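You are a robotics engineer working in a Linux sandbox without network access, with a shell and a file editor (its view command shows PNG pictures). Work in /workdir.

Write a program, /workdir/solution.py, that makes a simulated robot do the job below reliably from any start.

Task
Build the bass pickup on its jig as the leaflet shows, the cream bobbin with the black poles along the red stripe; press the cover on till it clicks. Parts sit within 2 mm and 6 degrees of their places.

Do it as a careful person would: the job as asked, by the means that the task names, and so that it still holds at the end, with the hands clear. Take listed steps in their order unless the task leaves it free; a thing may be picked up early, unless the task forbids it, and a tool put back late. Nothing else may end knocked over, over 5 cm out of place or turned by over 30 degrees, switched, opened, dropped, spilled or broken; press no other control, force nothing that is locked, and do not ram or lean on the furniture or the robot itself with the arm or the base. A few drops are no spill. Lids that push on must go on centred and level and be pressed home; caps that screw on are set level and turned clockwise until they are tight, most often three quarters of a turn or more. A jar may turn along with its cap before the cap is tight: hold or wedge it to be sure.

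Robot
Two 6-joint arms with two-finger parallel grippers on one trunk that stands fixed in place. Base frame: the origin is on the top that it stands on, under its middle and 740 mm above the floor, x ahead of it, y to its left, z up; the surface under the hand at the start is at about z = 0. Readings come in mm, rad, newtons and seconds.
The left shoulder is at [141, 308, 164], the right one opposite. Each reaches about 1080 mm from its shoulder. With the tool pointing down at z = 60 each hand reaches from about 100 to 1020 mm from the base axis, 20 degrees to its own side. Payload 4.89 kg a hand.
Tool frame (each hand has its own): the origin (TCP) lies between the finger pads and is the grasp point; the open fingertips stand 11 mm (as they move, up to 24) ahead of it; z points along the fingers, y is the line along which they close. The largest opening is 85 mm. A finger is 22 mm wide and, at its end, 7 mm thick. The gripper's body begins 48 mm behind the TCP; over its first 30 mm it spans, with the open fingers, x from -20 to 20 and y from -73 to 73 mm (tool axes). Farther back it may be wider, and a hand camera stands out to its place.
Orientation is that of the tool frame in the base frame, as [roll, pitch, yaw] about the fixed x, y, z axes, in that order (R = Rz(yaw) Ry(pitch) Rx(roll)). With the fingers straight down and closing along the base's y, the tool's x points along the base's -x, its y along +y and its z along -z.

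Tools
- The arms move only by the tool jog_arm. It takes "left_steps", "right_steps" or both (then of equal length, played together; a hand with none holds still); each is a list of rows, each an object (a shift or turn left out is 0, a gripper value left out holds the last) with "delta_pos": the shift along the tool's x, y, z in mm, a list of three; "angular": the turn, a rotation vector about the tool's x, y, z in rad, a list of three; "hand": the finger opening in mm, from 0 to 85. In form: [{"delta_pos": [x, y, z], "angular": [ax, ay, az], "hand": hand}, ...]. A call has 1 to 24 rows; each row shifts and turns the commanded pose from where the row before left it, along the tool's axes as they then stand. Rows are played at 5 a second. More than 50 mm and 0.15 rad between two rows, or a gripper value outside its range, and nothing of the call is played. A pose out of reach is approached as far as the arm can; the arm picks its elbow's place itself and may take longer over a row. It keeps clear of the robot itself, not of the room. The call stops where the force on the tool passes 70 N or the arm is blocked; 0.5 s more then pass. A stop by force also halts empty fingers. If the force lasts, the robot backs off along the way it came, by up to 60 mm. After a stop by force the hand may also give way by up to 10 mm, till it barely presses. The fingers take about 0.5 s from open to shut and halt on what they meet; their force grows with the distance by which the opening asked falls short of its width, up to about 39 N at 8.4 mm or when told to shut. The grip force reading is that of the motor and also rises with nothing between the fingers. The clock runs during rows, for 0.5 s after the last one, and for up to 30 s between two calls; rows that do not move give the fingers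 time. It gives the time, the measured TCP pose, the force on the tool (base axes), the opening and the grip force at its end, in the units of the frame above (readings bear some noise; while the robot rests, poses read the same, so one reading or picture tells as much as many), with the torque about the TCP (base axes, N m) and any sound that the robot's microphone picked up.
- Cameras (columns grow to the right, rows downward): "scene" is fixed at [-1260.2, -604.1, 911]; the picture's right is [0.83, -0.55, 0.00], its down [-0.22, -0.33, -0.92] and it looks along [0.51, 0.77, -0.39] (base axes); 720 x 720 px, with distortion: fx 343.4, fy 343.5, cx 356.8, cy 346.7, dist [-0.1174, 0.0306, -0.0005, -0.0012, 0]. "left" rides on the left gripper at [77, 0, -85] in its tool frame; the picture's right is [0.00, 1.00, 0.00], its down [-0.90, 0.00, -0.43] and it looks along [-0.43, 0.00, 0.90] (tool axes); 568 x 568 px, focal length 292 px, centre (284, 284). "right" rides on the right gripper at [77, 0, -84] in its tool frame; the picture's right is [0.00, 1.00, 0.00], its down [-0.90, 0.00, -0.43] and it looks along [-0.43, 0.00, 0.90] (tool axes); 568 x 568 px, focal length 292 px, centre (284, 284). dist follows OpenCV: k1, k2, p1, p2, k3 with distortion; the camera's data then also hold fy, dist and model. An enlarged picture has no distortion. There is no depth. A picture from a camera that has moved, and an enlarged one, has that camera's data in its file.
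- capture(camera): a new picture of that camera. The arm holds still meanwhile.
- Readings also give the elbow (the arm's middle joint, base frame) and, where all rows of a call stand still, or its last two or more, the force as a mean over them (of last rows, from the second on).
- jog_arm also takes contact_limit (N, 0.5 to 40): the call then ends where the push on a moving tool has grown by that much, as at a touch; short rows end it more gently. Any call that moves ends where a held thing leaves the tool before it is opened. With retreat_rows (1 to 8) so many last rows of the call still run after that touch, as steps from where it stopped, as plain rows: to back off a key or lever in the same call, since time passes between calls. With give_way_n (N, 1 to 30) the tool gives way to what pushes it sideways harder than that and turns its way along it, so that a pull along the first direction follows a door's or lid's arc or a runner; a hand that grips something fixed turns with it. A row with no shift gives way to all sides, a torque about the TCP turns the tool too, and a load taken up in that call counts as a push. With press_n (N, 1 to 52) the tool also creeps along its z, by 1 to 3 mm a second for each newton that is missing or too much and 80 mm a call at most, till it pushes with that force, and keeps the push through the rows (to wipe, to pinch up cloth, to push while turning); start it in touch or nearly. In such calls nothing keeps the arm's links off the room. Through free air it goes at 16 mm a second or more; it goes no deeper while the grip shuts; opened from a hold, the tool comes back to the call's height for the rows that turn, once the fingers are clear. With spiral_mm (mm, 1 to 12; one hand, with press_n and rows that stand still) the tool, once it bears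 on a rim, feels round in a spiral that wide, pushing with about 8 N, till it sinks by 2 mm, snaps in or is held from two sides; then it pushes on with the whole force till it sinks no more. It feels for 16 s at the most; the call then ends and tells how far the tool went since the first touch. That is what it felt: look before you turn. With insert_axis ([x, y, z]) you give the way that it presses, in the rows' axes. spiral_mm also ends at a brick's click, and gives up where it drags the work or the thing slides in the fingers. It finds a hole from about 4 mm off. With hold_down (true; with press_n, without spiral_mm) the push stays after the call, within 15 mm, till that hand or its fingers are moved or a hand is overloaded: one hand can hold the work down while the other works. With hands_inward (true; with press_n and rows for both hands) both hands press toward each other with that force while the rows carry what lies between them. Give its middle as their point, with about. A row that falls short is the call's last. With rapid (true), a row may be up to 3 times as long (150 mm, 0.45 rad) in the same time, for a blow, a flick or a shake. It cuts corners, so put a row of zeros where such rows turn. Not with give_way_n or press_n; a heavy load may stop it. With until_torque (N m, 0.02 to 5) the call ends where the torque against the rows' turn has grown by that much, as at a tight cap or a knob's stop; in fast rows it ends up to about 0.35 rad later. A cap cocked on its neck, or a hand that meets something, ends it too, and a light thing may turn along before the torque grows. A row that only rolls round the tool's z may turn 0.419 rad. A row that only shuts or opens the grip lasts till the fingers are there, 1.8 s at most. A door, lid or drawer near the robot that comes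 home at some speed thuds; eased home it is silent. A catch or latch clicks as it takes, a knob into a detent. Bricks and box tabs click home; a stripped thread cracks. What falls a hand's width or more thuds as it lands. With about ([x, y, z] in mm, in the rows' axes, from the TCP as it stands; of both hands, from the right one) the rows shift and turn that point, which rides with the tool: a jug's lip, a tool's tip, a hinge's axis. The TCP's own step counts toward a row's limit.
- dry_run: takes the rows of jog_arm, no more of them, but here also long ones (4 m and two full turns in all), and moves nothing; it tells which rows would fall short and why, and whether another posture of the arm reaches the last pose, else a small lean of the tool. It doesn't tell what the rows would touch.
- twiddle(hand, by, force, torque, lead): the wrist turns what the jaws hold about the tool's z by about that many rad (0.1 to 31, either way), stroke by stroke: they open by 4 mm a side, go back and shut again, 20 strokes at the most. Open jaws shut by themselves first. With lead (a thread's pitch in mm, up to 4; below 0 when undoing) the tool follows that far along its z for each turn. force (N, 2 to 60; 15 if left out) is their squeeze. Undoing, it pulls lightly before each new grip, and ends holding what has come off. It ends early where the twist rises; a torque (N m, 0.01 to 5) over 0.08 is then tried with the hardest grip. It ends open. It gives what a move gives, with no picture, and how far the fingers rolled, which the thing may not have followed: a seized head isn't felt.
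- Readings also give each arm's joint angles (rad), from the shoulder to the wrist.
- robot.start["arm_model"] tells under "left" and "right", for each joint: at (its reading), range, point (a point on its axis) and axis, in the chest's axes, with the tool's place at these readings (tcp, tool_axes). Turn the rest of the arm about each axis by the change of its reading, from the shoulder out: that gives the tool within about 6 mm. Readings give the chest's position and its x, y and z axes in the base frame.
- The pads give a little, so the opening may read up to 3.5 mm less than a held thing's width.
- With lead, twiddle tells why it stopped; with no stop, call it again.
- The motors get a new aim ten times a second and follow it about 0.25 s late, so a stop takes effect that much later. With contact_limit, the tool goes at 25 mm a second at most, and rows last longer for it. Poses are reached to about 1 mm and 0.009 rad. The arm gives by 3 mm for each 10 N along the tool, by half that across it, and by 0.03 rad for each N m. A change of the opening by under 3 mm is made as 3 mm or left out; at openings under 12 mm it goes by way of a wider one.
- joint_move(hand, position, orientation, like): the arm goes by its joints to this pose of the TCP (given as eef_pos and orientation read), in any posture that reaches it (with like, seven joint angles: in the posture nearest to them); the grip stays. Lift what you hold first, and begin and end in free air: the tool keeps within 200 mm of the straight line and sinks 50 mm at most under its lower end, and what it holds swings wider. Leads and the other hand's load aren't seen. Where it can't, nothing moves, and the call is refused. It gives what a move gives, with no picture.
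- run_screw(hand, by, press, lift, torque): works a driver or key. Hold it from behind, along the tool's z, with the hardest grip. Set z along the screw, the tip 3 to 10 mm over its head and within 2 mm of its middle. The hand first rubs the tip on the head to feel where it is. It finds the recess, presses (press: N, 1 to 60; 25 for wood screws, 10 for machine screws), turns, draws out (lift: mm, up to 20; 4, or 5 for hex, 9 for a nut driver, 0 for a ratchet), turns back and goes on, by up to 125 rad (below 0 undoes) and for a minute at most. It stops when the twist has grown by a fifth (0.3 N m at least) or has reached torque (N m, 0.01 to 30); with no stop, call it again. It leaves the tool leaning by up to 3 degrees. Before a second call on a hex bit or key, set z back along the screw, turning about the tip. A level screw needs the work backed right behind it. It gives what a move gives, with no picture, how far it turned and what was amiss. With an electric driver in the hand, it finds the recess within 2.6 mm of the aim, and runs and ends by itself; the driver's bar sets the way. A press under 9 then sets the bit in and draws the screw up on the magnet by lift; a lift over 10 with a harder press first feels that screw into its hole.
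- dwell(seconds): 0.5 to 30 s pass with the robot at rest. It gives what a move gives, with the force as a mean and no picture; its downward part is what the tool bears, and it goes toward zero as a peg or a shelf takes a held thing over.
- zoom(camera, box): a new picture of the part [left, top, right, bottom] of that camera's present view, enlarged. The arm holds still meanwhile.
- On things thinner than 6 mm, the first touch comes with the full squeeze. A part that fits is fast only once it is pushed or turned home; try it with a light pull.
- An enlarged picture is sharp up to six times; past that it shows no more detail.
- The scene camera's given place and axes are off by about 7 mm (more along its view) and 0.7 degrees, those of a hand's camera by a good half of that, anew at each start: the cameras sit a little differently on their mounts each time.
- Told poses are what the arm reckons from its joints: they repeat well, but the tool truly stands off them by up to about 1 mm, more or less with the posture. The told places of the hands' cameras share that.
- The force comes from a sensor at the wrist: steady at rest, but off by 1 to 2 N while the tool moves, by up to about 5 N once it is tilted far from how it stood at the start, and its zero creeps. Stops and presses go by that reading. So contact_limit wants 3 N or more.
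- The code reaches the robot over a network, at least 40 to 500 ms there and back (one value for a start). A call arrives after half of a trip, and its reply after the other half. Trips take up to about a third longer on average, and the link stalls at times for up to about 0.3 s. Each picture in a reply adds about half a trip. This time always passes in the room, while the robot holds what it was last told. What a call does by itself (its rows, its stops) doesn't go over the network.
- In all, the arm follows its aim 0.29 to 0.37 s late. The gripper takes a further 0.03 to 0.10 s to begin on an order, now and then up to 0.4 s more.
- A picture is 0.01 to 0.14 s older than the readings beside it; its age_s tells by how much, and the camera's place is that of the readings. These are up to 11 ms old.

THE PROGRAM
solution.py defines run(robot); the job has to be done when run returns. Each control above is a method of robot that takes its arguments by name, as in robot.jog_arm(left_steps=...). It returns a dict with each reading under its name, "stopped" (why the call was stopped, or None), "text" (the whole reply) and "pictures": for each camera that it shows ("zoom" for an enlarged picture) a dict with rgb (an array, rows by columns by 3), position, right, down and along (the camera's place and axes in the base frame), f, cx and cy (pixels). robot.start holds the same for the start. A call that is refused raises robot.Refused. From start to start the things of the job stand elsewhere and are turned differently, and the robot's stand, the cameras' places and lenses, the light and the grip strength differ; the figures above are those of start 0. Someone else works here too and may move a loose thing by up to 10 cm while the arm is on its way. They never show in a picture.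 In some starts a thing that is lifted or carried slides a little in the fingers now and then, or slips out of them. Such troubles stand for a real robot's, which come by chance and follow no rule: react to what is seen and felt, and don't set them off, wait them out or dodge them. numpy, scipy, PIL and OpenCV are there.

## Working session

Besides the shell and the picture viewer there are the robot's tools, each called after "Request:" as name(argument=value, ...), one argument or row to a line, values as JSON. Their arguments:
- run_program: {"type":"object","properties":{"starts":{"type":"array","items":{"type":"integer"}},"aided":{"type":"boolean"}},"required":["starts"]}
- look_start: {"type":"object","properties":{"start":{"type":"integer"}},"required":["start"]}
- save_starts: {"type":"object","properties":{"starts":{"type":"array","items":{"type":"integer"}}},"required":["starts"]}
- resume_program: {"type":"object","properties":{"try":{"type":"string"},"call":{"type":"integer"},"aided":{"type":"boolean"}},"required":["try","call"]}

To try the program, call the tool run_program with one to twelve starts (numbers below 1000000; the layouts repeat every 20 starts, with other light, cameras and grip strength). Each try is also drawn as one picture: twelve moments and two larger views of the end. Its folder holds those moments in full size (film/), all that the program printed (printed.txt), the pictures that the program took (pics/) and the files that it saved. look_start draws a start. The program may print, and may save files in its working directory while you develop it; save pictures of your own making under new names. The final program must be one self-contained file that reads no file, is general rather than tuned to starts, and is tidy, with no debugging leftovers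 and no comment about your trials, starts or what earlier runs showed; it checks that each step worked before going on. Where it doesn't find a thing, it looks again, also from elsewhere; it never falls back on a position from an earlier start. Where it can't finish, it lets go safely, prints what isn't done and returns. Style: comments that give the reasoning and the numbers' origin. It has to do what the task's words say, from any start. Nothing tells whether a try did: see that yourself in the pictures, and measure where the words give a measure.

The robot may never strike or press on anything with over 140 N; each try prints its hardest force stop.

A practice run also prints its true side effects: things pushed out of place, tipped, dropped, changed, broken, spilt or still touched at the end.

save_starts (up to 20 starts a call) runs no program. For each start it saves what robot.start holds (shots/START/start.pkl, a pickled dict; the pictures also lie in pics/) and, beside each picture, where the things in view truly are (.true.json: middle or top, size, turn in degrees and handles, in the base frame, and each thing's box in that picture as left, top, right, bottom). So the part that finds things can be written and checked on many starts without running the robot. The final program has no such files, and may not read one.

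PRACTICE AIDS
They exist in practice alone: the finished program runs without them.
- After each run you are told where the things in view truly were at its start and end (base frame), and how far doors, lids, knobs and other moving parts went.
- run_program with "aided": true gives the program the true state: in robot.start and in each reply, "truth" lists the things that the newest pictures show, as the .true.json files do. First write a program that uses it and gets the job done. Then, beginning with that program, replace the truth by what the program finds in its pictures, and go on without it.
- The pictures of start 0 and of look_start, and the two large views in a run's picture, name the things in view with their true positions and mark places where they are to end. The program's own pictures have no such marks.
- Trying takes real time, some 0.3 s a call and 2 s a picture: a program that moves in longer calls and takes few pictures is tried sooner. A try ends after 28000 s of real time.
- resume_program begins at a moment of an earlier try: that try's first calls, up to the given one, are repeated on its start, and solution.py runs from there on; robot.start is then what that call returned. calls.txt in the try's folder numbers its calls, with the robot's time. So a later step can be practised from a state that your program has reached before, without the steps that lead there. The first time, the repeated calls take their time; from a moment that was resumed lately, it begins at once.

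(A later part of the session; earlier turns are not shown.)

View /workdir/m222.png

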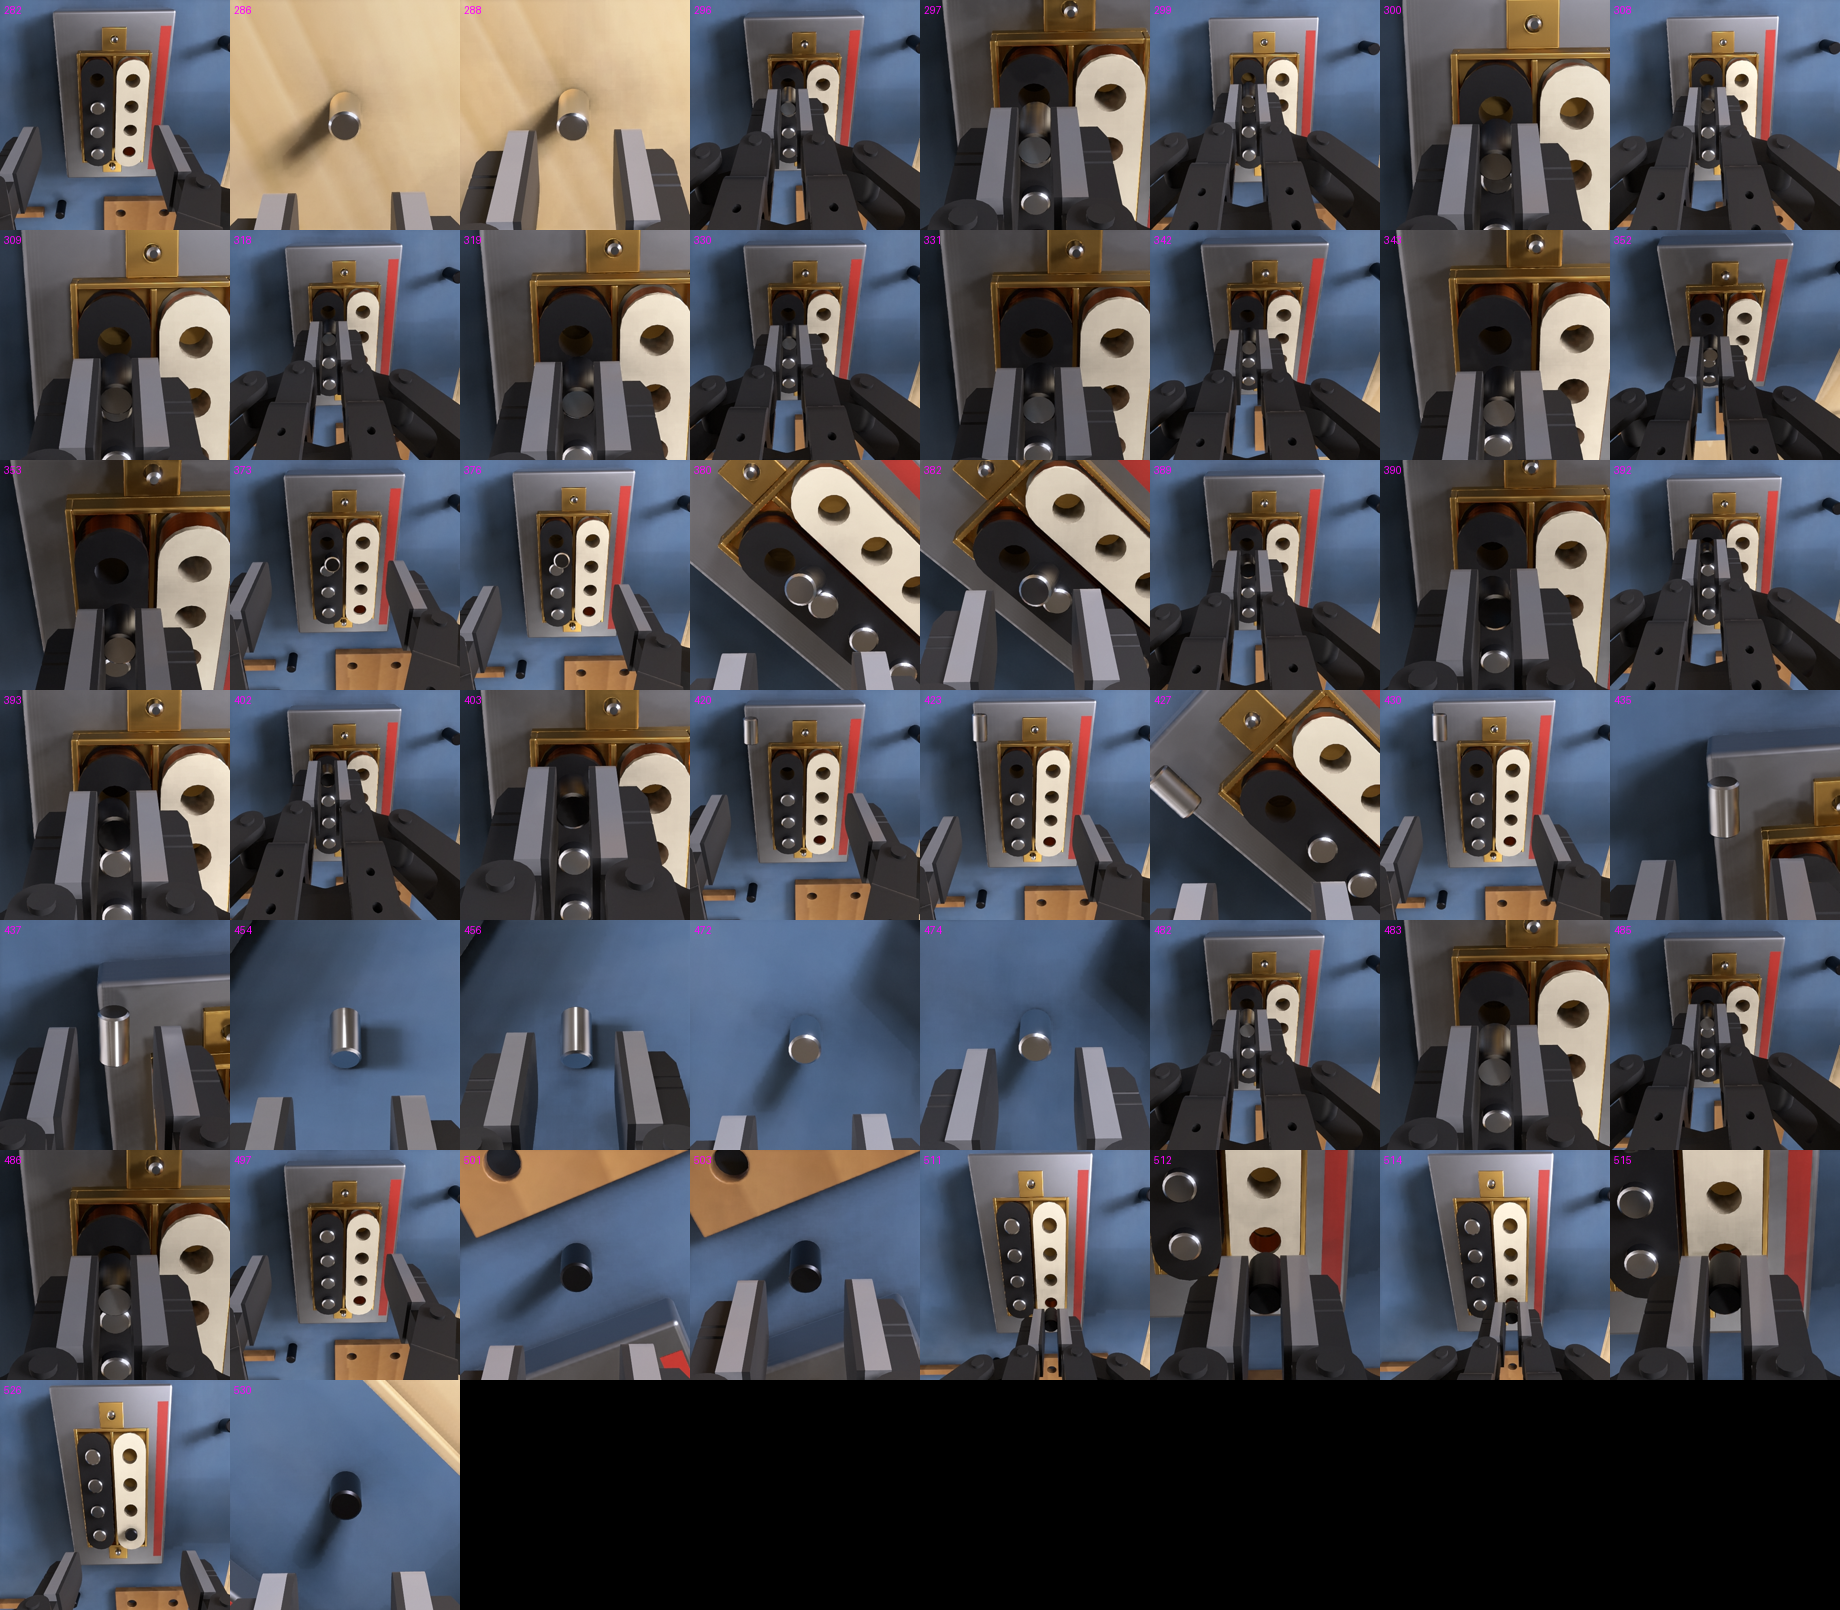

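```bash
cd /workdir && ls src; grep -n "^def \|^class \|    def " solution.py
```

```text
a_head.py
b_geometry.py
c_vision.py
d_bench.py
d_finding.py
d_things.py
e_arm.py
f_grasps.py
f_hold.py
g_job.py
53:def wrap(angle, period=2 * math.pi):
58:def unit(vectors):
62:class Pose:
65:    def __init__(self, p, R):
69:    def of(cls, x=0.0, y=0.0, z=0.0, yaw=0.0, pitch=0.0, roll=0.0):
72:    def __matmul__(self, other):
78:    def inverse(self):
81:    def shifted(self, offset):
85:    def nudged(self, six):
90:    def yaw(self):
94:    def tilt(self):
101:def segment(a, b, spacing=2.0):
108:def arc(x, y, z, radius, count, start=0.0, sweep=2 * math.pi):
115:def hole(x, y, z, diameter, count=16):
119:def rectangle(x, y, z, length, width, spacing=2.0):
126:def bobbin_edges():
135:def cover_edges():
141:def baseplate_edges():
153:def pole_edges(eye):
178:def seen_from(shape, pose, eye):
185:class Box:
188:    def __init__(self, frame, low, high):
193:    def lattice(self, counts, grown=0.0):
197:    def sides(self):
202:    def distance(self, points):
208:def round_block(frame, radius, bottom, top):
214:def fingertip(opening):
220:def finger_boxes(hand, opening):
240:def sample(image, pixels):
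246:def told_pose(picture):
251:class View:
254:    def __init__(self, picture, correction):
266:    def without(self, boxes, grown=1.0):
277:    def unlike(self, before, z):
288:    def project(self, points):
292:    def on_plane(self, pixels, z):
298:    def pixel_size(self, point):
301:    def shows(self, points):
305:    def grey(self, points):
309:    def from_above(self, centre, half, cell):
319:def edge_directions(tone):
333:def matches(view, shape, pose, radius, turns=(0.0,), cell=1.0, allowed=None, count=1, apart=12.0):
367:def slopes(view, points, tangents, reach):
379:def trace(view, points, tangents, reach):
396:def refine(views, shape, guess, spread, reach=2.0):
413:        def misfit(trial):
425:def support(view, shape, pose, slack=0.35, least=0.3):
438:def crispness(view, shape, pose):
448:class Bench:
456:    def __init__(self, jig):
460:        def block(low, high):
474:    def put_jig(self, pose, bobbins=False):
491:    def ground(self, point):
498:def in_red(view):
506:def find_jig(view):
528:def calibrate(views):
547:    def misfit(trial):
564:def pole_top_edges(eye):
571:def lying_silver_edges(eye):
583:def pole_guesses(place, ground):
591:def pole_candidates(view, bench):
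607:def find_pole(view, bench, place, radius, sight=None):
610:    def best_on(level, around, reach):
625:    def doubt(level):
635:def pole_shade(view, pose):
663:def bobbin_shade(view, pose):
669:def copper_end(view, pose):
673:    def lining(end):
683:def flat_candidates(view, kind):
693:        def allowed(places):
699:def find_flat(view, bench, kind, guess, radius, turn):
726:class Kind:
727:    def __init__(self, name, size, edges, top, sure, shade=None):
740:class Thing:
741:    def __init__(self, kind, pose, view):
749:    def light(self):
753:    def may_be(self, light):
758:    def lying(self):
761:    def boxes(self, pose=None):
771:    def note_colour(self, view):
776:def boxes_of(things):
784:class Step:
794:    def __init__(self, name, kind, light, hosts, place, entry, under, depth=DEPTH):
818:class Unfinished(Exception):
822:class Setback(Exception):
826:class Arm:
829:    def __init__(self, robot, side):
844:    def pose(self):
849:    def aimed(self):
853:    def opening(self):
857:    def force(self):
860:    def heading(self, point):
865:    def winding(self, hand):
869:    def boxes(self):
874:    def wrist(self, hand):
882:    def state(self, pose):
888:    def path(self, goals, step, turn=0.14):
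901:    def reaches(self, *goals):
906:    def play(self, rows, **options):
915:    def follow(self, goals, step=45.0, opening=None, **options):
928:    def move(self, *goals, step=45.0, opening=None):
938:    def feel(self, goal, limit=3.0, step=0.7):
946:    def rub(self, radius, force):
953:    def press_till_click(self, limit):
962:    def grip(self, opening):
966:    def view_of(self, picture):
971:    def zoom(self, across, down, share):
979:    def look(self, point=None, width=None):
994:def hand_points(opening):
1008:def has_room(arm, hands, opening, obstacles):
1020:class Grasp:
1024:    def __init__(self, tips, width, gap, cost):
1028:    def fits(self, arm, hand, obstacles):
1040:def flat_grasps(kind, depth, gap):
1045:def standing_grasps(depth, gap):
1057:def steep_grasps(pose, gap):
1066:def lying_grasps(pose, gap):
1084:def grasps_of(thing, pose, depth):
1098:class Hold:
1101:    def __init__(self, arm, thing):
1112:    def pose(self):
1116:    def kept(self):
1120:    def reach(self):
1124:    def hand_for(self, pose):
1127:    def check(self):
1131:    def see(self, view):
1137:        def fitted(guess, sink=sink, nod=0.04):
1156:    def felt(self, lower):
1168:class Job:
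1169:    def __init__(self, robot):
1185:    def park(self, arm):
1195:    def use(self, arm):
1203:    def obstacles(self, but=None):
1208:    def route(self, arm, goal, opening, height=TRAVEL):
1221:    def go(self, arm, goal, opening):
1228:    def carry(self, pose):
1240:    def set_up(self):
1255:    def spot_jig(self, arm):
1265:    def move_jig(self, pose):
1273:    def calibrate(self, arm):
1310:    def lacks(self, kind):
1317:    def doubted(self, place):
1320:    def is_new(self, place):
1323:    def scan_flat(self, arm, wide, kind):
1334:    def scan_poles(self, arm):
1348:    def scan_pickup(self):
1357:    def survey(self, arm):
1363:    def stations(self):
1365:        def looking_at(x, y, yaw):
1382:    def search(self, stations):
1397:    def forget(self, thing):
1401:    def doubt(self, thing, trouble):
1407:    def see_again(self, arm, thing):
1426:    def look_at_pickup(self, arm):
1429:    def see_jig(self, view):
1438:    def see_built(self, view, thing):
1448:    def seat(self, step):
1455:    def bother(self, arm, hand):
1463:    def plan_grasp(self, thing, depth):
1483:    def pick(self, thing, step):
1522:    def shove(self, thing):
1540:    def free_places(self, radius):
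1551:    def set_aside(self):
1561:        def handy(pose):
1582:    def let_go(self, rise):
1589:    def see_both(self, step):
1607:    def aim_at(self, step):
1614:    def lower(self, step, shift):
1619:        def hand(height, x=0.0, y=0.0):
1622:        def height():
1625:        def rub(top, radius):
1631:        def push():
1658:    def insert(self, step):
1677:    def press_home(self, arm, step):
1687:        def proud():
1703:    def confirm(self, step):
1725:    def choose(self, step):
1736:    def do(self, step):
1751:    def recover(self, step):
1770:    def build(self):
1786:    def clear_away(self):
1794:def run(robot):
```

```bash
cd /workdir && sed -n 1545,1676p solution.py; sed -n 1736,1802p solution.py
```

```text
        for place in places:
            place[2] = self.bench.ground(place)
            if (place[0] > 240 and min(box.distance(place + [0, 0, 5]) for box in obstacles) > radius
                    and abs(self.bench.board.distance(place * [1, 1, 0] - [0, 0, 20])) > min(radius, 19.9)):
                yield place

    def set_aside(self):
        """Put the held thing down where there is room to take it in a better way: a pole on its foot
        if the hand can turn it so, or else lying where a steep grasp has room."""
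        hold = self.hold
        arm, thing = hold.arm, hold.thing
        attitude = Pose.of(z=POLE.top * hold.endwise)
        if thing.lying and not hold.endwise:
            attitude = Pose([0, 0, POLE_RADIUS], thing.pose.R)
        obstacles = self.obstacles()

        def handy(pose):
            plain = [(grasp, pose @ grasp.hand) for grasp in grasps_of(thing, pose, DEPTH) if grasp.cost == 0]
            plain.sort(key=lambda way: arm.winding(way[1]))
            return any(grasp.fits(arm, hand, obstacles) and arm.reaches(hand) for grasp, hand in plain[:2])

        for place in self.free_places(25 if thing.kind is POLE else 70):
            poses = [Pose.of(*place, yaw) @ attitude for yaw in TURNS]
            for pose in sorted(poses, key=lambda pose: abs(arm.state(hold.hand_for(pose))[3] - arm.aim[3])):
                hand = hold.hand_for(pose)
                if (has_room(arm, [hand.shifted([0, 0, 2]), hand @ Pose.of(z=40)], hold.width + 8, obstacles)
                        and handy(pose) and arm.reaches(hand) and self.carry(pose.shifted([0, 0, 10]))):
                    arm.feel(hand.shifted([0, 0, -4]))
                    hold.check()
                    self.let_go(25)
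                    # A standing pole has no front, and is always given the base's axes.
                    thing.pose, thing.sight = Pose.of(*pose.p) if hold.endwise else pose, None
                    del thing.shades[:-1]
                    self.loose.append(thing)
                    return
        raise Unfinished('there is no free place for the %s' % thing.kind.name)

    def let_go(self, rise):
        arm, width, self.hold = self.hold.arm, self.hold.width, None
        arm.grip(width + 8)
        arm.move(arm.aimed.shifted([0, 0, 2]) @ Pose.of(z=rise), step=15)

    # ---- putting in

    def see_both(self, step):
        """The held part and its seat, in one picture where possible, so that the camera's errors cancel."""
        hold = self.hold
        arm, thing = hold.arm, hold.thing
        view = whole = self.look_at_pickup(arm)
        if thing.kind is POLE:
            view = arm.look(hold.pose @ [0, 0, -POLE.top], 65)
        if not hold.see(view):
            return False
        held = thing.boxes(view.hand @ hold.inside)
        if not self.see_jig(whole.without(held)):
            if not (self.spot_jig(arm) and self.carry(hold.pose)):
                raise Unfinished('the jig is not in sight')
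            return False
        for index in step.hosts:
            self.see_built(view.without(held), self.built[index])
        return True

    def aim_at(self, step):
        """The held part's pose on its seat. Of the two ways round, bobbins lie as in the leaflet, with
        the winding showing at the left end; the other parts go the way that winds the wrist less."""
        hold, seat = self.hold, self.seat(step)
        ways = [seat] if step.kind is COIL else [seat, seat @ Pose.of(yaw=math.pi)]
        return min(ways, key=lambda way: hold.arm.winding(hold.hand_for(way)))

    def lower(self, step, shift):
        """One try to bring the held part past its rim. Tells whether it is in."""
        hold, seat = self.hold, self.aim_at(step).shifted(shift)
        arm = hold.arm

        def hand(height, x=0.0, y=0.0):
            return hold.hand_for(seat.shifted([x, y, height]))

        def height():
            return hold.pose.p[2] - seat.p[2]

        def rub(top, radius):
            """The play is about 0.5 mm, as much as the arm's own error. So the part is rubbed round twice
            while it sinks 1.5 mm, which makes 4 N on a rim: more would turn it in the fingers."""
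            arm.follow([hand(top + 0.3 - 1.8 * i / 16, *point[:2])
                        for i, point in enumerate(arc(0, 0, 0, radius, 17, sweep=4.25 * math.pi))] + [hand(top - 1.5)])

        def push():
            """A chamfer stops it only for a moment, so it is pushed again as long as that gains something."""
            last = rim + 0.2
            while arm.feel(hand(bottom - 1.2), limit=4) and bottom + 1.2 < height() < last - 0.4:
                last = height()

        # It cannot go lower than its seat, nor than where the fingertips land on something.
        bottom = max(0.0, JIG_TOP + step.under + fingertip(hold.width) - hand(0).p[2])
        rim, before = step.entry, arm.force[2]
        if arm.feel(hand(rim + 1)):     # a touch sooner than expected
            if step.kind is POLE:
                hold.felt(height() - rim)
        elif step.kind is POLE:
            push()
            if height() > rim - 2.5:
                rub(height(), 0.5)
                push()
        else:
            rub(rim, 0.7)
            if arm.force[2] - before < 2.5 or height() < rim - 1:
                push()
        hold.check()
        inside = height() < rim - 1.5
        if not inside:
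            arm.move(arm.aimed.shifted([0, 0, 5]), step=3)
        return inside

    def insert(self, step):
        """Bring the held part into its seat. False if it will not go."""
        hold = self.hold
        if not self.carry(self.aim_at(step).shifted([0, 0, step.entry + 12])):
            return False
        if not self.see_both(step):
            return False
        for attempt in range(7):
            hold.arm.move(hold.hand_for(self.aim_at(step).shifted([0, 0, step.entry + 3.5])), step=10)
            hold.check()
            if not self.see_both(step):
                return False
            # From the third try on it aims a little aside, each time another way.
            shift = (attempt > 1) * 0.6 * np.array([math.cos(2.4 * attempt), math.sin(2.4 * attempt), 0])
            hold.arm.move(hold.hand_for(self.aim_at(step).shifted(shift + [0, 0, step.entry + 3])))
            if self.lower(step, shift):
                return True
        return False

    def do(self, step):
        if self.placed:
            return self.confirm(step)
        thing = self.choose(step)
        thing.failures += 1
        for _ in range(5):
            self.pick(thing, step)
            self.active.clicked = False
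            if self.hold.inside.tilt < 0.2 and self.insert(step):
                self.placed = thing
                self.let_go(step.entry + 5)
                return self.confirm(step)
            self.set_aside()
        raise Setback('the %s will not go in' % step.name)

    def recover(self, step):
        """Get the hand empty and away, and find what has gone missing."""
        arm = self.active
        if self.hold and self.hold.kept:
            arm.move(arm.aimed @ Pose.of(z=15))
            self.set_aside()
        elif self.hold:
            self.last_seen = self.hold.pose.p
            # What slipped out right over its seat may well have fallen into it.
            if np.linalg.norm((self.last_seen - self.seat(step).p)[:2]) < 4:
                self.placed = self.hold.thing
            self.hold = None
        if arm.aim[2] < 90:
            arm.move(arm.aimed @ Pose.of(z=40))
        if not self.placed:
            if step.kind is POLE and self.lacks(POLE):
                self.scan_pickup()
            self.search(self.stations())

    def build(self):
        self.set_up()
        setbacks = 0
        while len(self.built) < len(STEPS):
            step = STEPS[len(self.built)]
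            try:
                if setbacks:
                    self.recover(step)
                self.do(step)
                setbacks = 0
            except Setback as trouble:
                print('%s; trying again' % trouble)
                setbacks += 1
                if setbacks > 8:
                    raise Unfinished(trouble)

    def clear_away(self):
        """Put down what is still held, and take the hand away."""
        if self.hold and self.hold.kept:
            self.set_aside()
        if self.active:
            self.park(self.active)


def run(robot):
    job = Job(robot)
    for work in (job.build, job.clear_away):
        try:
            work()
        except (Unfinished, Setback, robot.Refused) as trouble:
            print('Stopped: %s' % trouble)
    left = [step.name for step in STEPS[len(job.built):]]
    print('Not done: ' + ', '.join(left) if left else 'The pickup is built.')
```

```bash
cd /workdir && sed -n 1,52p solution.py; sed -n 150,184p solution.py; sed -n 236,446p solution.py
```

```text
"""Build a bass pickup on its jig, in the leaflet's order.

    1. baseplate onto the jig's two pins
    2. both bobbins into its pockets, the cream one along the red stripe
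    3. silver poles into the black bobbin, then black poles into the cream one
    4. cover on top, pressed till it clicks

Things are found by matching the edges of their known shapes in the pictures of
the hand cameras, which are first calibrated on the jig. Each part is looked at
again just before it is gripped, once more in the fingers, and when it is in
place; whatever is not where it should be is searched for anew.

Lengths are in mm, angles in rad, forces in N. Every frame, the hand's too, is
upright when its angles are zero: x ahead, y to the left, z up.
"""
import contextlib
import copy
import itertools
import math

import cv2
import numpy as np
from scipy.optimize import least_squares
from scipy.spatial.transform import Rotation

# The workpieces, as measured in enlarged pictures. A part's frame lies in the
# middle of its underside, with x along its length.
TRAY = (89.5, 49.3, 9.0)        # baseplate without its ears
WALL, FLOOR = 2.0, 3.0
EAR_SPAN, EAR_WIDTH = 120.0, 16.0
EAR_HOLE = 4.8
BOBBIN = (85.0, 21.0, 13.0)
BOBBIN_HOLE = 9.7
COVER = (90.2, 49.8, 9.4)
COVER_HOLE = 10.6
POLE_RADIUS, POLE_LENGTH, POLE_CHAMFER = 4.75, 17.0, 0.7
HOLES = (-28.5, -9.5, 9.5, 28.5)    # along a bobbin
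ROW = 11.8                      # a bobbin's distance from the pickup's middle

# The fixture. The jig's frame lies in the middle of its top, with x along the
# line of the pins and y away from the red stripe.
JIG = (139.0, 78.0)
JIG_TOP = 29.0                  # above the table
PIN_X, PIN_RADIUS, PIN_HEIGHT = 52.5, 2.0, 8.0
STRIPE = (120.0, 7.0)
STRIPE_Y, STRIPE_Z = -34.0, 0.4
BOARD_TOP = 9.0
DECK = JIG_TOP + FLOOR + BOBBIN[2]      # the top of the bobbins in their pockets


# ---------------------------------------------------------------- geometry

    return np.vstack(edges)


def pole_edges(eye):
    """What an eye at this place in the pole's frame sees of it. The frame lies
    in the pole's middle, with z along its axis."""
    up = math.copysign(1, eye[2])
    face, rim = up * POLE_LENGTH / 2, up * (POLE_LENGTH / 2 - POLE_CHAMFER)
    bearing, aside = math.atan2(eye[1], eye[0]), math.hypot(eye[0], eye[1])
    slant = math.atan2(aside, abs(eye[2] - face))
    edges = [arc(0, 0, rim, POLE_RADIUS, 12, bearing - math.pi / 2, math.pi)]
    if slant < 0.8:     # the far half of a 45 degree chamfer is still in sight
        edges.append(arc(0, 0, rim, POLE_RADIUS, 12, bearing + math.pi / 2, math.pi))
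    else:               # and from here on, the chamfer at the other end
        edges.append(arc(0, 0, -face, POLE_RADIUS - POLE_CHAMFER, 10, bearing - 1.2, 2.4))
    if slant < 1.45:
        edges.append(arc(0, 0, face, POLE_RADIUS - POLE_CHAMFER, 20))
    else:
        edges.append(arc(0, 0, face, POLE_RADIUS - POLE_CHAMFER, 10, bearing - 1.2, 2.4))
    if slant > 0.15:    # the side shows
        half = math.acos(POLE_RADIUS / aside)
        for way in (-1, 1):
            x, y = (POLE_RADIUS * f(bearing + way * half) for f in (math.cos, math.sin))
            edges.append(segment((x, y, way * -rim), (x, y, way * rim), 1 / math.sin(slant)))
        edges.append(arc(0, 0, -rim, POLE_RADIUS, 12, bearing - half, 2 * half))
    return np.vstack(edges)


def seen_from(shape, pose, eye):
    """Points and tangents, in the base frame, of a shape: its edges, or a
    function that gives them for the place of the eye."""
    edges = shape(pose.inverse() @ eye) if callable(shape) else shape
    return pose @ edges[:, :3], edges[:, 3:] @ pose.R.T




# ------------------------------------------------------------------ vision

def sample(image, pixels):
    pixels = pixels.astype(np.float32)
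    return cv2.remap(image, pixels[..., 0], pixels[..., 1], cv2.INTER_LINEAR,
                     borderMode=cv2.BORDER_REPLICATE)


def told_pose(picture):
    axes = np.array([picture['right'], picture['down'], picture['along']]).T
    return Pose(picture['position'], Rotation.from_matrix(axes).as_matrix())


class View:
    """A hand camera's picture, with the pose that it was taken from."""

    def __init__(self, picture, correction):
        self.rgb = np.asarray(picture['rgb'], np.float32)
        # On a log scale an edge is as strong in a shadow as in the light; the
        # 30 keeps the grain of black things from being blown up.
        self.tone = np.log(cv2.GaussianBlur(self.rgb, (0, 0), 1.0) + 30)
        self.f = picture['f']
        self.centre = np.array([picture['cx'], picture['cy']]) - 0.5
        self.told = told_pose(picture)
        self.camera = self.told.nudged(correction)
        self.open = np.zeros(self.rgb.shape[:2], np.uint8)    # 1 where the picture is to be used
        self.open[3:-3, 3:-3] = 1

    def without(self, boxes, grown=1.0):
        """The same view, blind where these blocks show in it."""
        other = copy.copy(self)
        other.open = self.open.copy()
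        for box in boxes:
            points = box.lattice((5, 5, 5), grown)
            points = points[(points - self.camera.p) @ self.camera.R[:, 2] > 15]
            if len(points):
                cv2.fillConvexPoly(other.open, cv2.convexHull(np.rint(self.project(points)).astype(np.int32)), 0)
        return other

    def unlike(self, before, z):
        """The same view, blind where the level z looks as it did from nearly the same place."""
        pixels = np.moveaxis(np.indices(self.open.shape)[::-1], 0, -1)
        change = self.tone - sample(before.tone, before.project(self.on_plane(pixels, z)))
        changed = np.abs(change - np.median(change)).max(axis=-1) > 0.15    # grain reaches a third of that
        # Thin lines are only edges that have shifted a little.
        changed = cv2.erode(changed.astype(np.uint8) & self.open, np.ones((7, 7)))
        other = copy.copy(self)
        other.open = self.open & cv2.dilate(changed, np.ones((35, 35)))
        return other

    def project(self, points):
        local = (points - self.camera.p) @ self.camera.R
        return self.centre + self.f * local[..., :2] / np.maximum(local[..., 2:], 1e-6)

    def on_plane(self, pixels, z):
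        """The points at height z that these pixels show."""
        flat = (np.asarray(pixels, float) - self.centre) / self.f
        rays = np.concatenate([flat, np.ones_like(flat[..., :1])], axis=-1) @ self.camera.R.T
        return self.camera.p + rays * (z - self.camera.p[2]) / rays[..., 2:]

    def pixel_size(self, point):
        return float(np.linalg.norm(point - self.camera.p)) / self.f

    def shows(self, points):
        column, row = np.moveaxis(np.clip(np.rint(self.project(points)), 0, len(self.open) - 1), -1, 0)
        return self.open[row.astype(int), column.astype(int)] > 0

    def grey(self, points):
        """The brightness, from 1 to 255, at a grid of points."""
        return np.maximum(sample(self.rgb.mean(axis=-1), self.project(points)), 1)

    def from_above(self, centre, half, cell):
        """The level square around a point, redrawn in cells as seen from straight
        above. Gives the tones and the cells' places; rows follow x, columns y."""
        steps = np.arange(-half, half + 1) * cell
        grid = centre + np.stack(np.meshgrid(steps, steps, [0.0], indexing='ij'), axis=-1)[:, :, 0]
        blur = 0.5 * cell / self.pixel_size(centre)
        tone = cv2.GaussianBlur(self.tone, (0, 0), blur) if blur > 0.7 else self.tone
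        return sample(tone, self.project(grid)), grid


def edge_directions(tone):
    """The direction of the colour edge at each cell, as the cosine and sine of
    twice its angle, so that dark on light equals light on dark. The length
    runs from 0 on plain ground to 1 at a strong edge."""
    tone = cv2.GaussianBlur(tone, (0, 0), 0.7)
    along_x, along_y = np.gradient(tone, axis=(0, 1))
    xx, yy, xy = ((a * b).sum(axis=-1) for a, b in
                  ((along_x, along_x), (along_y, along_y), (along_x, along_y)))
    # A step in tone of 0.025 a cell is just clear of grain and wood figure, but shadows
    # reach that too; a quarter of the length is kept for edges that are much stronger.
    weight = 0.75 / (xx + yy + 0.025 ** 2) + 0.25 / (xx + yy + 0.2 ** 2)
    return np.dstack([yy - xx, -2 * xy]) * weight[..., None]


def matches(view, shape, pose, radius, turns=(0.0,), cell=1.0, allowed=None, count=1, apart=12.0):
    """Slide a shape over its level, up to radius either way, turned by each of the
    turns. Gives the best few (score, pose); the score is 1 if all edges show as they
    should. allowed tells for an array of places whether the shape may lie there."""
    eye, stencils = view.camera.p, []
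    level = seen_from(shape, pose, eye)[0][:, 2].max()
    anchor = np.array([*pose.p[:2], level])
    for turn in turns:
        turned = Pose(pose.p, Pose.of(yaw=turn).R @ pose.R)
        points, tangents = seen_from(shape, turned, eye)
        flat = view.on_plane(view.project(points), level)
        ahead = view.on_plane(view.project(points + 0.1 * tangents), level) - flat
        stencils.append((turned.R, (flat - anchor)[:, :2] / cell, 2 * np.arctan2(ahead[:, 1], ahead[:, 0])))
    size = int(max(np.abs(offsets).max() for _, offsets, _ in stencils)) + 2
    tone, grid = view.from_above(anchor, int(radius / cell) + size, cell)
    field = (edge_directions(tone) * view.shows(grid)[..., None]).astype(np.float32)
    places = grid[size:-size, size:-size] - anchor + pose.p
    maps = []
    for _, offsets, angles in stencils:
        stencil = np.zeros((2 * size + 1, 2 * size + 1, 2), np.float32)
        rows, columns = np.rint(offsets + size).astype(int).T
        np.add.at(stencil, (rows, columns), np.stack([np.cos(angles), np.sin(angles)], axis=1))
        maps.append(cv2.matchTemplate(field, stencil, cv2.TM_CCORR) / len(angles))
    scores, best_turn = np.max(maps, axis=0), np.argmax(maps, axis=0)
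    if allowed is not None:
        scores[~allowed(places)] = -1
    found = []
    for _ in range(count):
        at = np.unravel_index(scores.argmax(), scores.shape)
        found.append((float(scores[at]), Pose(places[at], stencils[best_turn[at]][0])))
        scores[np.linalg.norm(places - places[at], axis=-1) < apart] = -1
    return found


def slopes(view, points, tangents, reach):
    """How fast the tone changes along a line across each expected edge point, so many pixels
    either way. Gives the points' pixels, the lines' directions, the steps along them and the slopes."""
    pixels = view.project(points)
    along = unit(view.project(points + 0.1 * tangents) - pixels)
    across = along[:, ::-1] * [-1, 1]
    steps = np.arange(-reach - 1, reach + 1.01, 0.5)
    lines = pixels[:, None] + steps[:, None] * across[:, None]
    profile = sum(sample(view.tone, lines + side * along[:, None]) for side in (-1.5, 0, 1.5)) / 3
    return pixels, across, steps[1:-1], np.linalg.norm(profile[:, 2:] - profile[:, :-2], axis=-1)


def trace(view, points, tangents, reach):
    """Search across each expected edge point for the real edge. Gives where
    it is, its normal, and whether there is a clear one."""
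    pixels, across, steps, slope = slopes(view, points, tangents, reach)
    before, here, after = slope[:, :-2], slope[:, 1:-1], slope[:, 2:]
    # Of several edges, a near one is preferred to a somewhat stronger far one.
    merit = here * ((here >= before) & (here >= after)) / (1 + 2 * (steps[1:-1] / reach) ** 2)
    at = np.arange(len(points)), merit.argmax(axis=1)
    curve = np.minimum(before[at] - 2 * here[at] + after[at], -1e-9)
    offset = steps[1:-1][at[1]] + 0.25 * np.clip((before[at] - after[at]) / curve, -1, 1)
    return pixels + across * offset[:, None], across, merit[at] > 0.012


LEVEL = np.array([3, 3, 0.05, 0.001, 0.001, 0.05])      # the spread of what can only slide and turn
FREE = np.array([3, 3, 5, 0.1, 0.1, 0.05])              # and of what may also lie aslant


def refine(views, shape, guess, spread, reach=2.0):
    """The pose at which a shape's edges best lie on those in the views. spread
    is how far the guess may be off, along and about its own axes; reach, in mm,
    is how far the first search for the edges goes."""
    state = np.zeros(7)
    # Blur makes bright things look larger; the seventh unknown is that growth, in pixels.
    spread = np.append(spread, 0.5)
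    for narrowing in (1.0, 0.6, 0.35, 0.2):
        pose, traced = guess.nudged(state * spread), []
        for view in views:
            points, tangents = seen_from(shape, pose, view.camera.p)
            pixels = max(2.0, narrowing * reach / view.pixel_size(pose.p))
            found, across, clear = trace(view, points, tangents, pixels)
            clear &= view.shows(points)
            traced.append((view, pose.inverse() @ points[clear], found[clear], across[clear],
                           max(0.5, pixels / 4)))

        def misfit(trial):
            moved = guess.nudged(trial * spread)
            errors = [(((view.project(moved @ points) - found) * across).sum(axis=1)
                       + trial[6] * spread[6]) / scale for view, points, found, across, scale in traced]
            # Cauchy's loss, for the edges alone: a wrong edge soon stops pulling.
            errors = np.concatenate(errors)
            return np.concatenate([np.sign(errors) * np.sqrt(np.log1p(errors ** 2)), trial])

        state = least_squares(misfit, state, method='lm', max_nfev=80).x
    return guess.nudged(state * spread)


def support(view, shape, pose, slack=0.35, least=0.3):
    """The share of a shape's visible edge that has a picture's edge within slack mm."""
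    points, tangents = seen_from(shape, pose, view.camera.p)
    seen = view.shows(points)
    if seen.mean() < least:
        return 0.0
    pixels = max(1.0, slack / view.pixel_size(pose.p))
    found, across, clear = trace(view, points[seen], tangents[seen], 2 * pixels + 0.5)
    offsets = ((found - view.project(points[seen])) * across).sum(axis=1)
    # Here too the whole shape may look larger or smaller by some tenths of a pixel.
    return max(float((clear & (np.abs(offsets - growth) < pixels)).mean()) for growth in np.linspace(-0.6, 0.6, 5))


def crispness(view, shape, pose):
    """The share of a shape's edge that shows as a sharp one; that of a shadow is some mm wide."""
    points, tangents = seen_from(shape, pose, view.camera.p)
    _, _, steps, slope = slopes(view, points, tangents, 7)
    peak = slope[:, np.abs(steps) <= 2].max(axis=1)
    return float(((peak > 0.02) & (peak > 4 * np.percentile(slope, 25, axis=1)) & view.shows(points)).mean())


# --------------------------------------------------------------- the bench
```

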